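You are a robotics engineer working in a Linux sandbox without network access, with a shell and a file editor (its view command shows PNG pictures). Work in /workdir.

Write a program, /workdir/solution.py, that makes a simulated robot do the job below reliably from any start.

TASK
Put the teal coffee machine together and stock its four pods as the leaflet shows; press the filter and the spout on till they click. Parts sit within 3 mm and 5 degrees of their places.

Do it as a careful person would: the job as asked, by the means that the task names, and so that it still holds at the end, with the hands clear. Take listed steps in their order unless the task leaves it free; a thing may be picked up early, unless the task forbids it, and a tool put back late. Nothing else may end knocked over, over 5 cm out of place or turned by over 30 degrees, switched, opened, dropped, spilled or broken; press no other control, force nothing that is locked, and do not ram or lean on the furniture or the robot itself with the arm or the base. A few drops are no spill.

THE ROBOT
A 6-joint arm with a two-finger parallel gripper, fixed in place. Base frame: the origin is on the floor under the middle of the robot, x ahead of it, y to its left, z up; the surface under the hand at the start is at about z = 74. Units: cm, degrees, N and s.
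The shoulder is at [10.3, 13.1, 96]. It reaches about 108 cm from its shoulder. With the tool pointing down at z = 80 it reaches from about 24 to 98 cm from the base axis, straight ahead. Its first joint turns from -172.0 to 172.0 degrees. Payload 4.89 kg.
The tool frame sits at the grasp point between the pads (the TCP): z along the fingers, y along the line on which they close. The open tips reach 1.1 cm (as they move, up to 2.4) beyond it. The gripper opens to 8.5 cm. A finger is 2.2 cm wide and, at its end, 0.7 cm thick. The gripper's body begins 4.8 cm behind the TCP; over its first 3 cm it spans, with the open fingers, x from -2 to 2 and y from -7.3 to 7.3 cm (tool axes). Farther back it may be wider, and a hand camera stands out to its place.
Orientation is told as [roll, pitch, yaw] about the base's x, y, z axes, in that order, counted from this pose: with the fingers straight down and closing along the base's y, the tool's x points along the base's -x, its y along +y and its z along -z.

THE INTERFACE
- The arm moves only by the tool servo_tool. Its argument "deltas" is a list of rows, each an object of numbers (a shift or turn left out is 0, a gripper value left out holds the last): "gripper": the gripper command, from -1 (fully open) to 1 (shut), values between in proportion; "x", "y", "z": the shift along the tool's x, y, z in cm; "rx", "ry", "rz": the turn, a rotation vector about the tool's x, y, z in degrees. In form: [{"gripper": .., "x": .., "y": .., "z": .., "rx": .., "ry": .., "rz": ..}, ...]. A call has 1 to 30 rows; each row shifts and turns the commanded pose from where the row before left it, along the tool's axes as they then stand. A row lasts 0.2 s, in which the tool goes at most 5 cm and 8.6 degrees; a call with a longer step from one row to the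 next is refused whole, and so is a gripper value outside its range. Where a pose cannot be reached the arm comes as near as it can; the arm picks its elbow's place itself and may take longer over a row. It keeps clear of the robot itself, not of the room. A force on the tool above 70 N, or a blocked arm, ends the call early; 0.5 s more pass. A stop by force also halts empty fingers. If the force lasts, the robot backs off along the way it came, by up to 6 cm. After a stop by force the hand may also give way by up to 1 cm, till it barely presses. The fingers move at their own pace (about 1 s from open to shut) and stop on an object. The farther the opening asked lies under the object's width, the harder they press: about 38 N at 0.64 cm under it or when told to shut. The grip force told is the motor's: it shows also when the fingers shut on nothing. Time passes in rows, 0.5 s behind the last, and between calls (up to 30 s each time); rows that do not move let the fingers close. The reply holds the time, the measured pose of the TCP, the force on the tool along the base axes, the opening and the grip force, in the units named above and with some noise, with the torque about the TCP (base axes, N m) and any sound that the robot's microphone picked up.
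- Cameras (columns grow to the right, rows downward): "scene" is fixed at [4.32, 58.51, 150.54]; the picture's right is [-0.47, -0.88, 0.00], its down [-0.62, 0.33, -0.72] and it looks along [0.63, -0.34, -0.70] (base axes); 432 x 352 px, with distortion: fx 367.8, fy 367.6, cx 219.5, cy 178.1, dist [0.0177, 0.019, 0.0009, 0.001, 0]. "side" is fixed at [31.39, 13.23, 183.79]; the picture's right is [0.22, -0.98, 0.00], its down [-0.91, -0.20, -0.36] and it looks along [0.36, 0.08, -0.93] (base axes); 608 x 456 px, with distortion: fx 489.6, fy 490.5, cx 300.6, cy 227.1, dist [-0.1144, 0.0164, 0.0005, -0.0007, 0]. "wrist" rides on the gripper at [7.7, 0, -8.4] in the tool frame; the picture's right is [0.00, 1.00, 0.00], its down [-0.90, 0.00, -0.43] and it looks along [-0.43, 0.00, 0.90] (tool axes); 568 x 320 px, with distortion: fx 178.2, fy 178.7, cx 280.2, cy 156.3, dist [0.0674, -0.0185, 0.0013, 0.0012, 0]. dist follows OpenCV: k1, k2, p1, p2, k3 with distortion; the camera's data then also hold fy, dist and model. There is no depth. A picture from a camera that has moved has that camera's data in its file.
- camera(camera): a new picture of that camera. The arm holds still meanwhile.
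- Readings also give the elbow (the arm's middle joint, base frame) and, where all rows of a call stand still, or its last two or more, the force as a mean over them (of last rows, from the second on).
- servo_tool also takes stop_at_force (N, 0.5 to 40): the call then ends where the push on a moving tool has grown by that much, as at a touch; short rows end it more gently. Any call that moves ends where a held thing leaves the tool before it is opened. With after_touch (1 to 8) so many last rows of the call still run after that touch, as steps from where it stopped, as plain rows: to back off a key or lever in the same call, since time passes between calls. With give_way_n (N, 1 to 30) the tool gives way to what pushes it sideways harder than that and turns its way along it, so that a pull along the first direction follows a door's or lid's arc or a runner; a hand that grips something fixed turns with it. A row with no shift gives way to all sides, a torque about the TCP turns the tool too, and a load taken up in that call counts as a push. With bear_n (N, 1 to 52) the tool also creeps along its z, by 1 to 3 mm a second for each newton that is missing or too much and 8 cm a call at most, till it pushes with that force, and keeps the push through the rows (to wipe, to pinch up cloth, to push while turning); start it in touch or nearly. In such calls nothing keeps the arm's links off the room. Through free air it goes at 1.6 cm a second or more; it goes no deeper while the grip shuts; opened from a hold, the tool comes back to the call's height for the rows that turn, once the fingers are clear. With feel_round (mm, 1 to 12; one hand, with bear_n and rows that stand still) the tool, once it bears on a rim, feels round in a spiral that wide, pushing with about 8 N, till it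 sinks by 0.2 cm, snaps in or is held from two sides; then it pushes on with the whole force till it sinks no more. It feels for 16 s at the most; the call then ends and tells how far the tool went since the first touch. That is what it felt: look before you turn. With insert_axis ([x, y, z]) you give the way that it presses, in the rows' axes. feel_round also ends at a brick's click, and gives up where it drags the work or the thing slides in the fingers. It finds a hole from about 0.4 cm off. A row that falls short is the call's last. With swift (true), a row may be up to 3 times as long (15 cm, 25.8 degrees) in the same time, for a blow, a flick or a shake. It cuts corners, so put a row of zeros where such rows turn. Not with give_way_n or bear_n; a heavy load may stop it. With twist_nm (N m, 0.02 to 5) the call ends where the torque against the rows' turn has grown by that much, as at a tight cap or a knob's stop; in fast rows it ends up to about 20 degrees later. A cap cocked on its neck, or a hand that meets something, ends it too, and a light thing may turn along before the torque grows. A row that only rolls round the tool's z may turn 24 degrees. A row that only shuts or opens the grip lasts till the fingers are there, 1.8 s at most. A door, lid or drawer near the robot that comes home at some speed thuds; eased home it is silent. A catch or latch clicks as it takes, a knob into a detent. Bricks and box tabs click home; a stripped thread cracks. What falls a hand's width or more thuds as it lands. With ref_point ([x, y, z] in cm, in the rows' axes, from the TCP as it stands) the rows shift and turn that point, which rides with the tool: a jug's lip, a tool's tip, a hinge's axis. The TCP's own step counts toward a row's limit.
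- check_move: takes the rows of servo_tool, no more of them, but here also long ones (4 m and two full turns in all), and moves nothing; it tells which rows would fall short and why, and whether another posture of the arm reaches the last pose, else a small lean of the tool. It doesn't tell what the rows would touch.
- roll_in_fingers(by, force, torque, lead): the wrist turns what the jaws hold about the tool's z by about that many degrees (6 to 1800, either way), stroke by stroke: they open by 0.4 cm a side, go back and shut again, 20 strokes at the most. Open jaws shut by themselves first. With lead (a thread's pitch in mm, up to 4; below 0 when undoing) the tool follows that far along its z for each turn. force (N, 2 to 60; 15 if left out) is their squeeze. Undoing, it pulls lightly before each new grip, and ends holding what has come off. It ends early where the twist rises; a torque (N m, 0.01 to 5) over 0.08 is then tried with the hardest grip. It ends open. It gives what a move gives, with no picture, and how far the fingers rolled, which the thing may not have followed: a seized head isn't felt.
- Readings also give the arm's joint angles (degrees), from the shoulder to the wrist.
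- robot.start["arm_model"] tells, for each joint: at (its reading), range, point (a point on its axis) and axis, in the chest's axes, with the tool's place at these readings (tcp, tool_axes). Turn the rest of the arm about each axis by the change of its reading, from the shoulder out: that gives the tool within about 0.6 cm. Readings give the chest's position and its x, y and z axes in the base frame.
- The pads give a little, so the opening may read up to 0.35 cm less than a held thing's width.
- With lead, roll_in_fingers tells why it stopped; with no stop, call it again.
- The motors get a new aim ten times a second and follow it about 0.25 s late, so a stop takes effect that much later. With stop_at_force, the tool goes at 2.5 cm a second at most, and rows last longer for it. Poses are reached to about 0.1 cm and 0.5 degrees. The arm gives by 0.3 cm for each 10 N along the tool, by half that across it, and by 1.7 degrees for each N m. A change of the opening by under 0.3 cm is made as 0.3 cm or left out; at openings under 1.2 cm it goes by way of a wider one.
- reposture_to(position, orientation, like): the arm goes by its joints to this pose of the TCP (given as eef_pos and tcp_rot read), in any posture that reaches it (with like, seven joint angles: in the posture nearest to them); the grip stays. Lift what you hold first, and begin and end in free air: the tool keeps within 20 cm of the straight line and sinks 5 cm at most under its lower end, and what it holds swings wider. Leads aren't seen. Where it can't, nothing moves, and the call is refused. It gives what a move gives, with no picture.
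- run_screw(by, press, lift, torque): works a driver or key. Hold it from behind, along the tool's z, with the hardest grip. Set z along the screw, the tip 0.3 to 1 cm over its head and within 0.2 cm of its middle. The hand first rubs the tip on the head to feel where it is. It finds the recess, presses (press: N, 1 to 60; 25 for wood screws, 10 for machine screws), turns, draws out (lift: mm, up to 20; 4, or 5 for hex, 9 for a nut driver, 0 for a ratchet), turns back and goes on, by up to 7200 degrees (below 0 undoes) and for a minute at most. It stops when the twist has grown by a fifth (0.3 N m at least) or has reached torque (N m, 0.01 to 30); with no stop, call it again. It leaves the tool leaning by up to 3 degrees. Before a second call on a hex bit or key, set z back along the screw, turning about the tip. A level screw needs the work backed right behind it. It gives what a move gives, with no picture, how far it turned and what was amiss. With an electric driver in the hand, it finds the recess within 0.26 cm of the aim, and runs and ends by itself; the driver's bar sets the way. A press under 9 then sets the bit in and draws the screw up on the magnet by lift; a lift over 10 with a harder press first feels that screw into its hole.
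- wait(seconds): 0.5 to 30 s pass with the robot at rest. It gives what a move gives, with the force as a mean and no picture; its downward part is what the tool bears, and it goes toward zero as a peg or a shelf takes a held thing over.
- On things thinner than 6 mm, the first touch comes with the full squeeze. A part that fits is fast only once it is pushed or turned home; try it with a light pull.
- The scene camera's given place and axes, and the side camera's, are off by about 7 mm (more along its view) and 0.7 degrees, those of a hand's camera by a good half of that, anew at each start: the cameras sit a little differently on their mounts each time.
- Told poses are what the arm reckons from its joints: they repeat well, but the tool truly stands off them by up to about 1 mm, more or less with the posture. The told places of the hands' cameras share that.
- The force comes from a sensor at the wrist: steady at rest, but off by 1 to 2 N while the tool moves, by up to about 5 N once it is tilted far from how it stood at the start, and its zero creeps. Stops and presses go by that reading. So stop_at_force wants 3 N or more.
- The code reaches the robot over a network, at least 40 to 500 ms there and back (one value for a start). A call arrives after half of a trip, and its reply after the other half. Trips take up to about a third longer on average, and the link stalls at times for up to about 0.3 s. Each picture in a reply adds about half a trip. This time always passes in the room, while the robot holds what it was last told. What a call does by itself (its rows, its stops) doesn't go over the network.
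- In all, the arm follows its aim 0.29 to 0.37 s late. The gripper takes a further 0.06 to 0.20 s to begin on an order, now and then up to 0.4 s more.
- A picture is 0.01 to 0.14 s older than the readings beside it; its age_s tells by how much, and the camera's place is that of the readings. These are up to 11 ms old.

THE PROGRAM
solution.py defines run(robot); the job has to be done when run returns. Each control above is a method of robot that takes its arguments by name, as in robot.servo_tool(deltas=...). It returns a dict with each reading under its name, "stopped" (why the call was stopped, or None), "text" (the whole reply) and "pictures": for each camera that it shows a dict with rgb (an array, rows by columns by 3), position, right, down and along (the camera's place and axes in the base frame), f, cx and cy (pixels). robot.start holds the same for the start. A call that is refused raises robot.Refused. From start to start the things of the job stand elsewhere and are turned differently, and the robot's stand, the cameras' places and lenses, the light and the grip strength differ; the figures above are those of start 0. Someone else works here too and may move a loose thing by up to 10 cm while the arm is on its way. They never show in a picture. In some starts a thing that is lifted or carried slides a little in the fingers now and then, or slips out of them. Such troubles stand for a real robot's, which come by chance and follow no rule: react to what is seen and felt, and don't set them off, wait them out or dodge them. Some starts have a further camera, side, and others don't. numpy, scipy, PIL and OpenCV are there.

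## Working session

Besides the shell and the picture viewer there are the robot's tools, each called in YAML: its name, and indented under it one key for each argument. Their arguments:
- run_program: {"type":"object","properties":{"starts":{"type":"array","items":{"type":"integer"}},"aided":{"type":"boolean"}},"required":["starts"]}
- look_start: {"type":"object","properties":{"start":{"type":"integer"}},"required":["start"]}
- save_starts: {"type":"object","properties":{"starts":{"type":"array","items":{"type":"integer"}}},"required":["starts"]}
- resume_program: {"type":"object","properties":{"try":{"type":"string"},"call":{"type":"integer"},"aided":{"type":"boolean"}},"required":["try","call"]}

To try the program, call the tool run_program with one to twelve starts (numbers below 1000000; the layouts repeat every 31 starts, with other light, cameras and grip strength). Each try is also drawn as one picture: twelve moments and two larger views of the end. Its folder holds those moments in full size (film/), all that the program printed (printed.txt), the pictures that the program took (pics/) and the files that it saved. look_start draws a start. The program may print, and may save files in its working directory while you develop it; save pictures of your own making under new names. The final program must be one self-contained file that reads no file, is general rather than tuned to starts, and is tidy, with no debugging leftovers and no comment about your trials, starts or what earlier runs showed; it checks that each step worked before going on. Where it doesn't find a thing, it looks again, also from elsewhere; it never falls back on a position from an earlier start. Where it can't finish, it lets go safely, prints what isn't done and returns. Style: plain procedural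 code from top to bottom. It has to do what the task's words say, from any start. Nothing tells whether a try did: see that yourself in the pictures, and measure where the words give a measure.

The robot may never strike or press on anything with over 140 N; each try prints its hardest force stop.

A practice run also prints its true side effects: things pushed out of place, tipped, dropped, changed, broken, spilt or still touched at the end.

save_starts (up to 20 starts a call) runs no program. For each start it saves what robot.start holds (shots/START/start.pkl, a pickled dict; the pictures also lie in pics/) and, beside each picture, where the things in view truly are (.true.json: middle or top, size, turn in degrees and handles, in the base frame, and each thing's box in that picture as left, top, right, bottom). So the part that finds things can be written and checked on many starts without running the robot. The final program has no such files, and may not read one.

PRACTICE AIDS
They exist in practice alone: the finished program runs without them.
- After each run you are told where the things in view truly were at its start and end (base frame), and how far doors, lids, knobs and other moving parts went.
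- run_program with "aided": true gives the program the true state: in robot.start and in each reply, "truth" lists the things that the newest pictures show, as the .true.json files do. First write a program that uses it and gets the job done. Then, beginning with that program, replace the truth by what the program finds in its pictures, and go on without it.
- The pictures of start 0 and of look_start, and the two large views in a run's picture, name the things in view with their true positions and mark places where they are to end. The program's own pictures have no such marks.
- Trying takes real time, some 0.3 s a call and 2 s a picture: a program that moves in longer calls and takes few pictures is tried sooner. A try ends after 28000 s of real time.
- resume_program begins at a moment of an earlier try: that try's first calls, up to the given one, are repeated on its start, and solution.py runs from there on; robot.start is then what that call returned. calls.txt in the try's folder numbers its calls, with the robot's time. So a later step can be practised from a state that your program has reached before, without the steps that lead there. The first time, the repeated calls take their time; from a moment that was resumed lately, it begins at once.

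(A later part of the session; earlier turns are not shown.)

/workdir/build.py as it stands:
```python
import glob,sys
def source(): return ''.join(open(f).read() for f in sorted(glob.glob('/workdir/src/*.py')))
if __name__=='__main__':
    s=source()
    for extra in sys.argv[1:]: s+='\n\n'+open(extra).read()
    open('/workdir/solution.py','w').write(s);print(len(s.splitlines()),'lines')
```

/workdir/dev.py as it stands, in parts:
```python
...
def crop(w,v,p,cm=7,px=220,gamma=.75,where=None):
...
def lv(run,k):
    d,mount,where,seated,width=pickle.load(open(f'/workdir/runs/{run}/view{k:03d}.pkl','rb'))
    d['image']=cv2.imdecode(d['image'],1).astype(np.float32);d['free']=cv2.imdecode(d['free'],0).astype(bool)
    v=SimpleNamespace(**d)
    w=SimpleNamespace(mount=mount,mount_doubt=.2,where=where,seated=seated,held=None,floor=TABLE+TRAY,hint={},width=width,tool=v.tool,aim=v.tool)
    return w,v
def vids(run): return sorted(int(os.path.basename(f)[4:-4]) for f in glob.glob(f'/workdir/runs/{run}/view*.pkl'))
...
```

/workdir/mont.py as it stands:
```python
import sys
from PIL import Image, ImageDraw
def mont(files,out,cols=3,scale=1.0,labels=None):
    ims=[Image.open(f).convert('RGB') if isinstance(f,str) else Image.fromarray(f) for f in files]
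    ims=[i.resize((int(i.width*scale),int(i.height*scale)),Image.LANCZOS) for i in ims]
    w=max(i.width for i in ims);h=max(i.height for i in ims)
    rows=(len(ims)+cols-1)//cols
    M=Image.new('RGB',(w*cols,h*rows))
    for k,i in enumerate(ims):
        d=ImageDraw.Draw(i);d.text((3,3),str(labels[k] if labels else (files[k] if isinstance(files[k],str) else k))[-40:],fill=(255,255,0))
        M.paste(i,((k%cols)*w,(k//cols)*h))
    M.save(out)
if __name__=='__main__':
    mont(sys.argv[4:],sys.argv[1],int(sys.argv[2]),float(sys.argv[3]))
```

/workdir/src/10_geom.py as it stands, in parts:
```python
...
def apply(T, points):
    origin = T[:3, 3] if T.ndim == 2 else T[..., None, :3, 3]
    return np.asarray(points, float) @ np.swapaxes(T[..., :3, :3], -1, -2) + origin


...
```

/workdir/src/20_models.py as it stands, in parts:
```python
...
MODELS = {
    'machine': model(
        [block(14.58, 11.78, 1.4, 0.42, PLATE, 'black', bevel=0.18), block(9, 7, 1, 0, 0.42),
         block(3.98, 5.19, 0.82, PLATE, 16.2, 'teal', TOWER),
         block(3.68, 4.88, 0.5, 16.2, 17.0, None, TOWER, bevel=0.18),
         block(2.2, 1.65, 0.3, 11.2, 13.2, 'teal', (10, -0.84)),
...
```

run_program:
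  starts: [311,312,313,317]
  aided: true

```text
start 311: the program ran to its end; ended at 1150 s after 459 calls; force stops 0; side effects: none; picture: runs/014_start311/film.png
truly, at the start (base frame, cm): teal coffee machine middle [70.5, 15.7, 82.5], turned 34.0 degrees; drip tray middle [50.1, 27.0, 75.5], turned -45.0 degrees; red float middle [34.4, 44.0, 75.4], turned 104.0 degrees; cup grid middle [46.4, 35.8, 75.2], turned -136.0 degrees; grey pod box middle [52.3, 53.0, 78.4], turned -45.0 degrees; grey box lid middle [58.3, 47.0, 75.5], turned -45.0 degrees; frother jug middle [45.3, 46.0, 78.1], turned -45.0 degrees; frother whisk middle [52.0, 42.1, 77.5], turned 154.0 degrees; round frother lid middle [66.2, 42.6, 75.6], turned -151.0 degrees; clear water tank middle [112.1, -5.9, 81.4], turned -48.0 degrees; black tank lid middle [101.0, -12.3, 75.5], turned 15.0 degrees; brew unit middle [101.0, 7.0, 77.7], turned -48.0 degrees; teal machine hood middle [93.7, -3.0, 76.9], turned -48.0 degrees; gold coffee pod middle [92.6, -16.2, 75.8], turned -48.0 degrees; purple coffee pod middle [84.5, -7.2, 75.8], turned -48.0 degrees; green coffee pod middle [96.7, -20.7, 75.8], turned -48.0 degrees
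truly, at the end (base frame, cm): teal coffee machine middle [70.5, 15.7, 82.5], turned 34.0 degrees; drip tray middle [82.6, 15.7, 77.3], turned 35.0 degrees; red float middle [82.6, 15.8, 78.0], turned -71.0 degrees; cup grid middle [82.6, 15.6, 78.6], turned 35.0 degrees; grey pod box middle [58.6, 15.0, 80.2], turned -146.0 degrees; grey box lid middle [58.6, 14.9, 84.7], turned 34.0 degrees; frother jug middle [74.4, 10.9, 79.9], turned -85.0 degrees; frother whisk middle [74.5, 10.9, 79.7], turned 144.0 degrees; round frother lid middle [74.4, 10.9, 84.3], turned -45.0 degrees; clear water tank middle [66.7, 20.4, 83.2], turned 34.0 degrees; black tank lid middle [66.7, 20.5, 90.7], turned 34.0 degrees; brew unit middle [75.3, 26.3, 89.8], turned -146.0 degrees; teal machine hood middle [75.4, 26.2, 92.7], turned -145.0 degrees; gold coffee pod middle [62.6, 6.1, 77.6], turned -13.0 degrees; purple coffee pod middle [66.8, 8.9, 77.6], turned -29.0 degrees; green coffee pod middle [65.4, 2.0, 77.6], turned -68.0 degrees
green pod: the green pod is no longer where it was; trying again
The machine is put together and stocked.

start 312: the program ran to its end; ended at 1265 s after 448 calls; force stops 0; side effects: none; picture: runs/014_start312/film.png
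truly, at the start (base frame, cm): teal coffee machine middle [73.4, 23.1, 82.5], turned -44.0 degrees; drip tray middle [47.6, 36.8, 75.5], turned -43.0 degrees; red float middle [49.0, 52.4, 75.8], turned -36.0 degrees; cup grid middle [35.8, 48.0, 75.2], turned -43.0 degrees; grey pod box middle [49.2, 62.9, 78.4], turned -43.0 degrees; grey box lid middle [55.4, 57.1, 75.5], turned -43.0 degrees; frother jug middle [42.3, 55.7, 78.1], turned -43.0 degrees; frother whisk middle [44.7, 47.1, 77.5], turned -145.0 degrees; round frother lid middle [61.7, 51.7, 75.6], turned -43.0 degrees; clear water tank middle [111.9, 5.9, 81.4], turned -31.0 degrees; black tank lid middle [105.5, -4.8, 75.5], turned -31.0 degrees; brew unit middle [97.5, 15.1, 77.7], turned -31.0 degrees; teal machine hood middle [93.4, 3.3, 76.9], turned -31.0 degrees; gold coffee pod middle [96.5, -16.5, 75.4], turned 89.0 degrees; purple coffee pod middle [85.8, -3.3, 75.8], turned -31.0 degrees; green coffee pod middle [102.9, 4.9, 75.8], turned 51.0 degrees
truly, at the end (base frame, cm): teal coffee machine middle [73.4, 23.1, 82.5], turned -44.0 degrees; drip tray middle [76.0, 11.3, 77.3], turned -43.0 degrees; red float middle [76.0, 11.3, 78.0], turned -140.0 degrees; cup grid middle [75.9, 11.3, 78.6], turned -43.0 degrees; grey pod box middle [70.3, 34.6, 80.2], turned -44.0 degrees; grey box lid middle [70.2, 34.6, 84.7], turned -44.0 degrees; frother jug middle [69.5, 18.3, 79.9], turned -161.0 degrees; frother whisk middle [69.5, 18.3, 79.7], turned 173.0 degrees; round frother lid middle [69.6, 18.3, 84.3], turned 107.0 degrees; clear water tank middle [77.2, 27.8, 83.2], turned -44.0 degrees; black tank lid middle [77.2, 27.9, 90.7], turned -44.0 degrees; brew unit middle [84.8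, 20.6, 89.8], turned -44.0 degrees; teal machine hood middle [84.8, 20.6, 92.7], turned -43.0 degrees; gold coffee pod middle [62.3, 28.8, 77.6], turned -119.0 degrees; purple coffee pod middle [66.0, 25.5, 77.6], turned 90.0 degrees; green coffee pod middle [58.9, 25.3, 77.6], turned -52.0 degrees
The machine is put together and stocked.

start 313: the program ran to its end; ended at 563 s after 216 calls; force stops 0; side effects: none; picture: runs/014_start313/film.png
truly, at the start (base frame, cm): teal coffee machine middle [64.7, 28.6, 82.5], turned -47.0 degrees; drip tray middle [43.0, 41.2, 75.5], turned -45.0 degrees; red float middle [38.4, 69.5, 75.4], turned -132.0 degrees; cup grid middle [31.5, 50.4, 75.3], turned 31.0 degrees; grey pod box middle [45.3, 67.2, 78.4], turned -45.0 degrees; grey box lid middle [51.3, 61.2, 75.5], turned -45.0 degrees; frother jug middle [38.2, 60.1, 78.1], turned -45.0 degrees; frother whisk middle [40.9, 52.3, 77.5], turned -21.0 degrees; round frother lid middle [57.5, 55.6, 75.6], turned -45.0 degrees; clear water tank middle [105.3, 13.2, 81.4], turned -37.0 degrees; black tank lid middle [97.8, 3.2, 75.5], turned -37.0 degrees; brew unit middle [92.1, 23.9, 77.7], turned -37.0 degrees; teal machine hood middle [89.2, 12.0, 76.9], turned 47.0 degrees; gold coffee pod middle [88.1, -0.5, 75.8], turned -37.0 degrees; purple coffee pod middle [87.3, -11.5, 75.4], turned 153.0 degrees; green coffee pod middle [93.0, -4.2, 75.8], turned -37.0 degrees
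truly, at the end (base frame, cm): teal coffee machine middle [64.7, 28.6, 82.5], turned -47.0 degrees; drip tray middle [66.6, 16.6, 77.3], turned -46.0 degrees; red float middle [38.4, 69.5, 75.4], turned -132.0 degrees; cup grid middle [31.5, 50.4, 75.3], turned 31.0 degrees; grey pod box middle [44.2, 68.0, 77.6], turned -45.0 degrees; grey box lid middle [51.4, 61.0, 75.5], turned -47.0 degrees; frother jug middle [60.6, 23.9, 79.9], turned -55.0 degrees; frother whisk middle [40.9, 52.3, 77.5], turned -21.0 degrees; round frother lid middle [57.5, 55.6, 75.6], turned -45.0 degrees; clear water tank middle [105.3, 13.2, 81.4], turned -37.0 degrees; black tank lid middle [97.8, 3.2, 75.5], turned -37.0 degrees; brew unit middle [92.1, 23.9, 77.7], turned -37.0 degrees; teal machine hood middle [89.2, 12.0, 76.9], turned 47.0 degrees; gold coffee pod middle [88.1, -0.5, 75.8], turned -37.0 degrees; purple coffee pod middle [87.3, -11.5, 75.4], turned 153.0 degrees; green coffee pod middle [93.0, -4.2, 75.8], turned -37.0 degrees
jug: the jug slipped out of the fingers; trying again
pod box: the pod box slipped out of the fingers; trying again
pod box: no grasp on the pod box can be reached; trying again
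pod box: no grasp on the pod box can be reached; trying again
pod box: no grasp on the pod box can be reached; trying again
pod box: no grasp on the pod box can be reached; trying again
pod box: no grasp on the pod box can be reached; trying again
pod box: no grasp on the pod box can be reached; trying again
pod box: no grasp on the pod box can be reached; trying again
Giving up: the pod box could not be put in
Not done: pod box, float, whisk, cup grid, round lid, box lid, tank, filter, tank lid, brew unit, hood, spout, red pod, green pod, purple pod, gold pod

start 317: the program ran to its end; ended at 623 s after 243 calls; force stops 0; side effects: none; picture: runs/014_start317/film.png
truly, at the start (base frame, cm): teal coffee machine middle [58.6, -37.6, 82.5], turned -89.0 degrees; drip tray middle [49.2, -16.2, 75.5], turned -88.0 degrees; red float middle [43.8, 7.4, 74.8], turned 20.0 degrees; cup grid middle [48.7, 0.1, 75.2], turned -88.0 degrees; grey pod box middle [68.7, 1.2, 78.4], turned -88.0 degrees; grey box lid middle [68.9, -7.3, 75.5], turned -88.0 degrees; frother jug middle [58.7, 0.9, 78.1], turned -88.0 degrees; frother whisk middle [55.0, -8.2, 77.5], turned 145.0 degrees; round frother lid middle [69.7, -15.6, 75.6], turned -88.0 degrees; clear water tank middle [74.0, -81.0, 81.4], turned -88.0 degrees; black tank lid middle [61.5, -81.4, 75.5], turned -88.0 degrees; brew unit middle [73.9, -64.0, 77.7], turned -88.0 degrees; teal machine hood middle [61.8, -66.9, 76.9], turned -88.0 degrees; gold coffee pod middle [52.5, -76.3, 75.8], turned -88.0 degrees; purple coffee pod middle [52.1, -64.1, 75.8], turned -88.0 degrees; green coffee pod middle [52.8, -82.4, 75.8], turned -88.0 degrees
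truly, at the end (base frame, cm): teal coffee machine middle [58.6, -37.6, 82.5], turned -89.0 degrees; drip tray middle [52.0, -47.7, 77.3], turned -89.0 degrees; red float middle [61.3, 12.6, 75.4], turned -35.0 degrees; cup grid middle [48.7, 0.1, 75.2], turned -88.0 degrees; grey pod box middle [64.6, -27.2, 80.2], turned -89.0 degrees; grey box lid middle [68.9, -7.3, 75.5], turned -88.0 degrees; frother jug middle [52.5, -38.2, 79.9], turned 109.0 degrees; frother whisk middle [55.0, -8.2, 77.5], turned 145.0 degrees; round frother lid middle [69.7, -15.6, 75.6], turned -88.0 degrees; clear water tank middle [74.0, -81.0, 81.4], turned -88.0 degrees; black tank lid middle [61.5, -81.4, 75.5], turned -88.0 degrees; brew unit middle [73.9, -64.0, 77.7], turned -88.0 degrees; teal machine hood middle [61.8, -66.9, 76.9], turned -88.0 degrees; gold coffee pod middle [52.5, -76.3, 75.8], turned -88.0 degrees; purple coffee pod middle [52.1, -64.1, 75.8], turned -88.0 degrees; green coffee pod middle [52.8, -82.4, 75.8], turned -88.0 degrees
jug: the jug slipped out of the fingers; trying again
float: no place to look from can be reached; trying again
float: no place to look from can be reached; trying again
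float: no place to look from can be reached; trying again
float: no place to look from can be reached; trying again
float: no place to look from can be reached; trying again
float: no place to look from can be reached; trying again
float: no place to look from can be reached; trying again
Giving up: the float could not be put in
Not done: float, whisk, cup grid, round lid, box lid, tank, filter, tank lid, brew unit, hood, spout, red pod, green pod, purple pod, gold pod
```

```bash
cd /workdir && python3 summ.py 014; grep -n "" runs/014_start313/log.txt | sed -n '10,75p' | cut -c1-210
```

```text
## 014_start311  real 1371 cpu 93
[45]drip tray: hold err   0.48 592.25] w 5.81 err [-0.12  0.22 -0.18] yaw 0.4
[67]jug: hold err   0.65 427.48] w 5.77 err [-0.02  0.05 -0.3 ]
[71]jug: 14 stop_at=12 F [1.1, 0.7, 0.1] at [-0.04 -0.01 -0.16] | stopped in row 12: FORCE
[137]whisk: 25 stop_at=12 F [0.3, 1.2, 1.3] at [ 0.06 -0.01  0.12] | stopped in row 20: FORCE
[156]cup grid: slid [-0.1  0.   3.9]    0.64 1296.52] w 5.81 err [-0.04  0.09 -0.06] yaw -0.5
[225]tank: 14 stop_at=12 F [0.3, 4.9, 1.8] at [-0.02 -0.02  0.02] | stopped in row 10: FORCE
[399]search -> green pod True [ 99.4  -12.26  74.27] tilt 1.0 [  0.74 545.53]
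[410]green pod: hold err   0.49 134.24] w 2.63 err [ 0.09  0.09 -0.32]
## 014_start312  real 1446 cpu 91
[49]drip tray: 16 stop_at=12 F [2.5, 1.0, 0.0] at [ 0.04  0.15 -0.09] | stopped in row 14: FORCE
[72]jug: 14 stop_at=12 F [-0.3, 0.3, 0.4] at [-0.11  0.1  -0.08] | stopped in row 11: FORCE
[273]tank lid: slid [-0.3  0.1 -2.9]   0.67 434.2 ] w 4.0 err [ 0.1  -0.03 -0.03] yaw 0.4
[351]spout: slid [ 0.1 -0.3  2.6]   0.65 197.11] w 3.59 
[394]green pod: hold err   0.5  128.48] w 2.65 err [ 0.01 -0.31 -0.29]
## 014_start313  real 622 cpu 39
[78]search -> jug True [58.81 33.58 76.36] tilt 7.0 [  0.57 950.87]
[94]jug: 14 stop_at=12 F [-0.2, 0.8, 1.2] at [-0.08 -0.02 -0.16] | stopped in row 11: FORCE
[123]search -> pod box True [47.03 71.08 77.19] tilt 91.0 [  0.48 875.94]
## 014_start317  real 674 cpu 45
[79]search -> jug True [58.72  0.92 74.33] tilt 1.0 [   0.69 1054.18]
[114]pod box: 17 stop_at=12 F [-2.0, 0.0, 0.2] at [-0.01  0.12  0.5 ] | stopped in row 7: FORCE
[115]pod box: 5 bear_n=10 feel_ro=4 F [-1.3, 1.5, 0.6] at [-0.08  0.08  0.15] | the tool went since the first touch: [0.2, 0
10:[47]   let go at [ 0.01  0.06 -0.12] tilt 0.3 F [-0.1, 0.1, 0.0]
11:[53]   machine True [-0.01 -0.01  0.05  0.05  0.    0.01] [   0.5 1379.7] err [-0.02 -0.01  0.01] yaw 0.5
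12:[53]   sits True seen [-0.01 -0.04 -0.19  0.8  -0.32  0.39] TRUE off seat [ 0.01 -0.07 -0.02]
13:[53] ===== jug clock 138.2 real 160
14:[55]   confirm True [  0.7  352.69] moved [-0.01 -0.04  0.15] z 74.35 err [-0.02  0.01 -0.  ]
15:[55]   plan {'direct': True} cost 1.1 width 5.8 skew 0 tcp [ 0.   -0.6   6.88] pick tilt 0 put tilt 0 cpu 0.4
16:[58]   confirm True [  0.68 418.7 ] moved [ 0.   -0.01  0.01] z 74.36 err [-0.04  0.    0.01]
17:[63]   picked w 5.76 held-plan [ 0.09  0.05  0.07  0.2  -0.66 -0.12] err [-0.05 -0.03  0.01]
18:[65]     11 stop_at=9 F [-1.0, 0.7, 1.6] M [-0.03, 0.02, -0.01] w 4.72 at [-7.13  3.93  3.21] | stopped in row 2: the held thing left the tool
19:[65] PRINT jug: the jug slipped out of the fingers; trying again {'centre': [57.9, 33.3, 80.5], 'size': [5.8, 5.8, 7.5], 'yaw': -134.0, 'tilt': 0}
20:[68]   machine True [ 0.06  0.05  0.03 -0.03  0.05 -0.07] [   0.63 2447.35] err [ 0.06 -0.02  0.04] yaw 0.4
21:[68] ===== jug clock 174.0 real 205
22:[68]   search jug [58.35 32.35 86.35] {}
23:[78]   search -> jug True [58.81 33.58 76.36] tilt 7.0 [  0.57 950.87]
24:[78]   plan {'direct': True} cost 1.2 width 5.8 skew 0 tcp [ 0.   -0.77  4.99] pick tilt 1 put tilt 8 cpu 0.2
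25:[82]   confirm True [  0.72 466.18] moved [-0.09 -0.21  0.16] z 76.52 err [ 0.04 -0.01 -0.07]
26:[87]   picked w 5.72 held-plan [-0.12  0.03  0.07  0.44  0.54  0.12] err [-0.    0.1  -0.16]
27:[90]   hold [-0.   -0.    0.    0.03  0.06 -0.  ] [  0.61 387.25] w 5.72 err [-0.13  0.08 -0.2 ]
28:[90]   machine True [-0.04 -0.08 -0.08 -0.01 -0.02  0.2 ] [   0.58 1104.87] err [-0.02 -0.05 -0.05] yaw 0.6
29:[92]     16 stop_at=5 F [-0.4, 0.4, -0.7] M [0.04, -0.07, 0.0] w 5.72 at [-0.08 -0.03  0.27] | stopped in row 14: FORCE
30:[93]   hold [ 0.01 -0.   -0.    0.01  0.09 -0.  ] [  0.55 387.29] w 5.72 err [-0.11  0.03 -0.23]
31:[94]     14 stop_at=12 F [-0.2, 0.8, 1.2] M [0.04, -0.06, 0.03] w 5.72 at [-0.08 -0.02 -0.16] | stopped in row 11: FORCE
32:[94]   let go at [-0.08 -0.02 -0.16] tilt 0.2 F [-0.2, 0.8, 1.2]
33:[99]   machine True [ 0.01  0.02 -0.01 -0.06 -0.05 -0.1 ] [   0.55 2320.85] err [-0.   -0.03 -0.06] yaw 0.5
34:[99]   sits True seen [-0.05 -0.05 -0.05  0.5  -0.1  -0.16] TRUE off seat [0.06 0.01 0.  ]
35:[99] ===== pod box clock 244.0 real 281
36:[101]   confirm True [  0.46 481.98] moved [-0.12 -0.04 -0.08] z 74.01 err [-0.14 -0.04 -0.39] yaw 0.0
37:[101]   plan {'direct': True} cost 0.9 width 5.6 skew 0 tcp [ 0.   -0.    7.42] pick tilt 0 put tilt 0 cpu 1.4
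38:[104]   confirm True [  0.68 588.41] moved [0.12 0.07 0.15] z 74.16 err [ 0.01  0.05 -0.24] yaw 0.1
39:[109]   picked w 5.6 held-plan [ 0.13  0.04 -0.07  0.04 -0.24  0.25] err [-0.02  0.03 -0.15] yaw -0.1
40:[110]     16 F [-0.2, 0.6, -0.3] M [-0.08, -0.04, -0.01] w 2.24 at [-22.73   6.23   3.8 ] | stopped in row 7: the held thing left the tool
41:[110] PRINT pod box: the pod box slipped out of the fingers; trying again {'centre': [44.2, 68.0, 77.6], 'size': [5.6, 8.0, 8.0], 'yaw': -45.0, 'tilt': 84}
42:[113]   machine True [-0.02  0.04  0.06 -0.02  0.05 -0.03] [   0.68 2241.59] err [0.02 0.01 0.01] yaw 0.5
43:[113] ===== pod box clock 276.8 real 317
44:[113]   search pod box [51.17 61.06 87.22] {}
45:[123]   search -> pod box True [47.03 71.08 77.19] tilt 91.0 [  0.48 875.94]
46:[131]   study [   0.45 1557.29] dark 0.0 up [-0.99  0.12  0.05 77.63] turned 178.0
47:[131]   plan {'direct': True} None
48:[131]   plan {'direct': False} None
49:[131] PRINT pod box: no grasp on the pod box can be reached; trying again {'centre': [44.2, 68.0, 77.6], 'size': [5.6, 8.0, 8.0], 'yaw': -45.0, 'tilt': 84}
50:[134]   machine True [ 0.01 -0.02 -0.04  0.02  0.02  0.09] [   0.63 2067.21] err [ 0.01 -0.01 -0.04] yaw 0.6
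51:[134] ===== pod box clock 334.3 real 385
52:[136]   confirm True [  0.63 249.1 ] moved [ 0.17  0.17 -0.02] z 77.61 
53:[145]   study [   0.49 1513.85] dark 0.0 up [-0.99  0.11  0.05 77.67] turned 1.0
54:[145]   plan {'direct': True} None
55:[145]   plan {'direct': False} None
56:[145] PRINT pod box: no grasp on the pod box can be reached; trying again {'centre': [44.2, 68.0, 77.6], 'size': [5.6, 8.0, 8.0], 'yaw': -45.0, 'tilt': 84}
57:[148]   machine True [ 0.03 -0.05  0.02 -0.06  0.03 -0.09] [   0.71 2219.46] err [ 0.   -0.06 -0.02] yaw 0.5
58:[148] ===== pod box clock 373.0 real 425
59:[150]   confirm True [  0.62 246.6 ] moved [0.06 0.02 0.04] z 77.71 
60:[159]   study [   0.49 1523.94] dark 0.0 up [-0.99  0.11  0.04 77.65] turned 2.0
61:[159]   plan {'direct': True} None
62:[159]   plan {'direct': False} None
63:[159] PRINT pod box: no grasp on the pod box can be reached; trying again {'centre': [44.2, 68.0, 77.6], 'size': [5.6, 8.0, 8.0], 'yaw': -45.0, 'tilt': 84}
64:[162]   machine True [ 0.01  0.06  0.02 -0.02  0.03 -0.04] [   0.71 2221.86] err [ 0.06 -0.03  0.  ] yaw 0.4
65:[162] ===== pod box clock 411.6 real 466
66:[164]   confirm True [  0.64 248.12] moved [-0.02  0.01 -0.15] z 77.5 
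67:[173]   study [   0.47 1533.  ] dark 0.0 up [-0.99  0.11  0.05 77.66] turned 0.0
68:[173]   plan {'direct': True} None
69:[173]   plan {'direct': False} None
70:[173] PRINT pod box: no grasp on the pod box can be reached; trying again {'centre': [44.2, 68.0, 77.6], 'size': [5.6, 8.0, 8.0], 'yaw': -45.0, 'tilt': 84}
71:[176]   machine True [-0.03 -0.04 -0.01 -0.04  0.04 -0.03] [   0.71 2222.18] err [ 0.02 -0.03 -0.  ] yaw 0.4
72:[176] ===== pod box clock 450.3 real 509
73:[178]   confirm True [  0.71 248.26] moved [-0.1  -0.09 -0.28] z 77.39 
74:[187]   study [   0.47 1519.34] dark 0.0 up [-0.99  0.11  0.05 77.62] turned 2.0
75:[187]   plan {'direct': True} None
```

```bash
cd /workdir && grep -n "" runs/014_start317/log.txt | sed -n '12,90p' | cut -c1-230
```

```text
12:[56]   sits True seen [-0.02 -0.04 -0.14 -0.02 -1.63  0.15] TRUE off seat [ 0.02 -0.05 -0.1 ]
13:[56] ===== jug clock 140.9 real 167
14:[58]   confirm True [  0.64 347.78] moved [ 0.03 -0.04 -0.06] z 74.26 err [-0.01 -0.   -0.09]
15:[58]   plan {'direct': True} cost 1.1 width 5.8 skew 0 tcp [0.   0.   6.88] pick tilt 0 put tilt 0 cpu 0.4
16:[61]   confirm True [  0.66 448.89] moved [0.   0.08 0.08] z 74.33 err [-0.02  0.07 -0.02]
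17:[66]     7 F [0.2, 0.6, -0.7] M [-0.09, 0.03, -0.02] w 1.91 at [-39.05   7.19   1.09] | stopped in row 7: the held thing left the tool
18:[66] PRINT jug: the jug slipped out of the fingers; trying again {'centre': [58.6, 0.9, 78.1], 'size': [5.8, 5.8, 7.5], 'yaw': -87.0, 'tilt': 0}
19:[69]   machine True [ 0.08 -0.01 -0.   -0.07  0.05  0.04] [   0.69 2479.12] err [0.02 0.   0.07] yaw 0.3
20:[69] ===== jug clock 169.5 real 199
21:[69]   search jug [58.64  0.94 84.25] {}
22:[79]   search -> jug True [58.72  0.92 74.33] tilt 1.0 [   0.69 1054.18]
23:[79]   plan {'direct': True} cost 1.1 width 5.8 skew 0 tcp [ 0.   -0.6   6.88] pick tilt 1 put tilt 0 cpu 0.2
24:[82]   confirm True [  0.68 440.36] moved [-0.04  0.04  0.  ] z 74.34 err [ 0.06  0.06 -0.01]
25:[87]   picked w 5.73 held-plan [-0.14  0.07  0.09  0.45 -0.13 -0.33] err [ 0.06  0.14 -0.14]
26:[90]   hold [ 0.19 -0.    0.    0.03 -2.13  0.  ] [  0.68 403.76] w 5.73 err [-0.02 -0.09 -0.14]
27:[90]   machine True [ 0.01 -0.01 -0.07  0.01  0.02 -0.01] [   0.6  2457.02] err [ 0.01 -0.01  0.  ] yaw 0.3
28:[92]     16 stop_at=5 F [-0.8, 0.0, -1.5] M [-0.01, -0.01, 0.02] w 5.73 at [ 0.02 -0.04  0.2 ] | stopped in row 16: FORCE
29:[92]   let go at [ 0.02 -0.04  0.2 ] tilt 0.3 F [-0.8, 0.0, -1.5]
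30:[97]   machine True [-0.03 -0.02  0.03  0.05  0.01  0.02] [   0.6  2043.99] err [-0.02  0.02  0.03] yaw 0.4
31:[97]   sits True seen [-0.01  0.03  0.01  0.94 -0.5   0.05] TRUE off seat [-0.03  0.11 -0.08]
32:[97] ===== pod box clock 231.7 real 271
33:[99]   confirm True [  0.32 469.75] moved [-0.1  -0.03 -0.15] z 74.09 err [-0.13  0.06 -0.31] yaw -0.4
34:[99]   plan {'direct': True} cost 0.9 width 5.6 skew 0 tcp [ 0.   -0.    7.42] pick tilt 0 put tilt 0 cpu 1.4
35:[102]   confirm True [  0.64 610.83] moved [0.14 0.03 0.12] z 74.21 err [ 0.05  0.08 -0.19] yaw -0.4
36:[107]   picked w 5.62 held-plan [ 0.04  0.03 -0.09 -0.09  0.32  0.33] err [ 0.06  0.06 -0.08] yaw -0.3
37:[110]   hold [ 0.03  0.02 -0.12  0.03 -0.25 -0.08] [  0.41 513.18] w 5.62 err [0.01 0.07 0.08] yaw -0.2
38:[110]   machine True [-0.04  0.06 -0.02  0.05 -0.05  0.02] [   0.57 1829.1 ] err [0.04 0.07 0.01] yaw 0.4
39:[112]     15 stop_at=5 F [-1.2, 0.7, -0.1] M [-0.15, -0.02, -0.01] w 5.62 at [0.   0.17 0.58] | stopped in row 10: FORCE
40:[113]   hold [ 0.    0.01 -0.    0.01  0.02 -0.05] [  0.45 513.33] w 5.62 err [0.01 0.1  0.08] yaw -0.2
41:[114]     17 stop_at=12 F [-2.0, 0.0, 0.2] M [-0.17, 0.05, -0.06] w 5.62 at [-0.01  0.12  0.5 ] | stopped in row 7: FORCE
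42:[115]     5 bear_n=10 feel_ro=4 F [-1.3, 1.5, 0.6] M [-0.14, -0.09, 0.06] w 5.62 at [-0.08  0.08  0.15] | the tool went since the first touch: [0.2, 0.08, -0.37] stopped in row 5: it sank and bears again, or is held from two si
43:[115]   let go at [-0.08  0.08  0.15] tilt 1.3 F [-1.3, 1.5, 0.6]
44:[120]   machine True [ 0.03  0.01  0.03 -0.05  0.02 -0.02] [   0.59 1868.6 ] err [0.06 0.04 0.04] yaw 0.4
45:[120]   sits True seen [ 0.08 -0.02 -0.03  0.63 -0.36 -0.11] TRUE off seat [-0.02 -0.01 -0.03]
46:[120] ===== float clock 292.6 real 355
47:[122]   confirm True [ 0.69 84.13] moved [ 0.09  0.04 -0.02] z 74.79 
48:[131]   study [  0.76 412.49] dark 0.38 up [-1.    0.07  0.04 74.8 ] turned 177.0
49:[131]   plan {'direct': True} cost 9.3 width 1.6 skew 0 tcp [ 0.   -1.79  3.19] pick tilt 43 put tilt 45 cpu 0.4
50:[131]   plan {'direct': False} cost 8.1 width 1.6 skew 0 tcp [ 0.   -1.91  2.5 ] pick tilt 28 put tilt False cpu 0.2
51:[138]   confirm True [ 0.74 79.08] moved [-0.    0.   -0.01] z 74.79 
52:[143]   picked w 1.6 held-plan [-0.12 -0.05 -0.04 -0.04 -0.01 -0.17] 
53:[145]   hold [ 0.06  0.01 -0.01 -0.01  0.13 -0.  ] [ 0.82 35.18] w 1.6 err [ 0.01 -0.03  0.16]
54:[146]     27 stop_at=4 F [-0.2, -0.7, -1.5] M [0.33, 0.04, -0.12] w 1.6 at [-60.1   10.61  -2.33] | stopped in row 22: FORCE
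55:[146]   let go at [-60.1   10.61  -2.33] tilt 10.2 F [-0.2, -0.7, -1.5]
56:[148] ===== float clock 362.1 real 433
57:[150]   confirm True [ 0.42 69.53] moved [ 0.1  -0.05 -0.02] z 74.21 err [-0.04  0.17  0.19]
58:[158]   study [  0.77 403.06] dark 0.03 up [ 0.   -0.01 -1.   76.7 ] turned 180.0
59:[158]   plan {'direct': True} None
60:[158]   plan {'direct': False} cost 24.9 width 1.6 skew 0 tcp [ 0.   -1.29 -0.84] pick tilt 29 put tilt False cpu 0.3
61:[158] PRINT float: no place to look from can be reached; trying again {'centre': [61.3, 12.6, 75.4], 'size': [1.6, 1.6, 2.8], 'yaw': -35.0, 'tilt': 0}
62:[161]   machine True [ 0.04 -0.04  0.   -0.01  0.09 -0.11] [   0.65 1886.38] err [ 0.02 -0.02  0.05] yaw 0.2
63:[161] ===== float clock 393.8 real 464
64:[163]   confirm True [ 0.82 64.  ] moved [ 0.02 -0.03 -0.02] z 76.68 
65:[172]   study [  0.82 409.89] dark 0.05 up [-0.    0.   -1.   76.71] turned 2.0
66:[172]   plan {'direct': True} None
67:[172]   plan {'direct': False} cost 24.9 width 1.6 skew 0 tcp [ 0.   -1.29 -0.84] pick tilt 30 put tilt False cpu 0.2
68:[172] PRINT float: no place to look from can be reached; trying again {'centre': [61.3, 12.6, 75.4], 'size': [1.6, 1.6, 2.8], 'yaw': -35.0, 'tilt': 0}
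69:[175]   machine True [-0.03  0.03  0.08  0.    0.1  -0.01] [   0.65 2192.61] err [0.04 0.   0.13] yaw 0.2
70:[175] ===== float clock 432.3 real 503
71:[177]   confirm True [ 0.82 63.32] moved [ 0.   -0.04 -0.02] z 76.69 
72:[186]   study [  0.8  409.83] dark 0.03 up [-0.   -0.   -1.   76.72] turned 1.0
73:[186]   plan {'direct': True} None
74:[186]   plan {'direct': False} cost 24.9 width 1.6 skew 0 tcp [ 0.   -1.29 -0.84] pick tilt 30 put tilt False cpu 0.2
75:[186] PRINT float: no place to look from can be reached; trying again {'centre': [61.3, 12.6, 75.4], 'size': [1.6, 1.6, 2.8], 'yaw': -35.0, 'tilt': 0}
76:[189]   machine True [ 0.   -0.02 -0.06  0.01  0.07  0.05] [   0.64 2065.66] err [ 0.02 -0.01  0.07] yaw 0.3
77:[189] ===== float clock 471.5 real 540
78:[191]   confirm True [ 0.82 64.06] moved [ 0.02 -0.03 -0.02] z 76.7 
79:[200]   study [  0.78 409.13] dark 0.03 up [ 0.01 -0.01 -1.   76.71] turned 2.0
80:[200]   plan {'direct': True} None
81:[200]   plan {'direct': False} cost 24.9 width 1.6 skew 0 tcp [ 0.   -1.29 -0.84] pick tilt 29 put tilt False cpu 0.2
82:[200] PRINT float: no place to look from can be reached; trying again {'centre': [61.3, 12.6, 75.4], 'size': [1.6, 1.6, 2.8], 'yaw': -35.0, 'tilt': 0}
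83:[203]   machine True [-0.02  0.03 -0.01  0.06  0.03  0.04] [   0.6 1917.7] err [0.04 0.01 0.06] yaw 0.3
84:[203] ===== float clock 510.6 real 577
85:[205]   confirm True [ 0.83 64.28] moved [-0.01 -0.05 -0.02] z 76.69 
86:[214]   study [  0.78 410.69] dark 0.02 up [ 0.   -0.01 -1.   76.69] turned 1.0
87:[214]   plan {'direct': True} None
88:[214]   plan {'direct': False} cost 24.9 width 1.6 skew 0 tcp [ 0.   -1.29 -0.84] pick tilt 30 put tilt False cpu 0.2
89:[214] PRINT float: no place to look from can be reached; trying again {'centre': [61.3, 12.6, 75.4], 'size': [1.6, 1.6, 2.8], 'yaw': -35.0, 'tilt': 0}
90:[217]   machine True [ 0.02 -0.03  0.01  0.02  0.02  0.01] [   0.6 1913.4] err [ 0.   -0.01  0.07] yaw 0.3
```

```bash
cd /workdir && export OMP_NUM_THREADS=1 && cat > vw.py <<'E'
exec(open('/workdir/dev.py').read())
# usage: vw.py run name cm id id ...  (overlay = state after the last id)
run,name,cm=sys.argv[1:4];ids=list(map(int,sys.argv[4:]))
allv=vids(run)
if len(ids)==2 and ids[1]-ids[0]>3: ids=[i for i in allv if ids[0]<=i<=ids[1]]
nxt=[i for i in allv if i>ids[-1]];w=lv(run,nxt[0] if nxt else ids[-1])[0]
if name not in w.where: w=lv(run,ids[-1])[0]
ims=[]
for i in ids:
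    _,v=lv(run,i);T=v.load.get(name,w.where.get(name))
    ims.append(crop(w,v,apply(T,MODELS[name].centre),float(cm),300,.7,{name:T}))
mont(ims,'v/a.png',min(4,len(ims)),labels=[str(i) for i in ids])
E
python3 vw.py 014_start313 "pod box" 13 119 131; cp v/a.png v/b.png; python3 vw.py 014_start317 float 3.5 122 158
```

```text
(no output)
```

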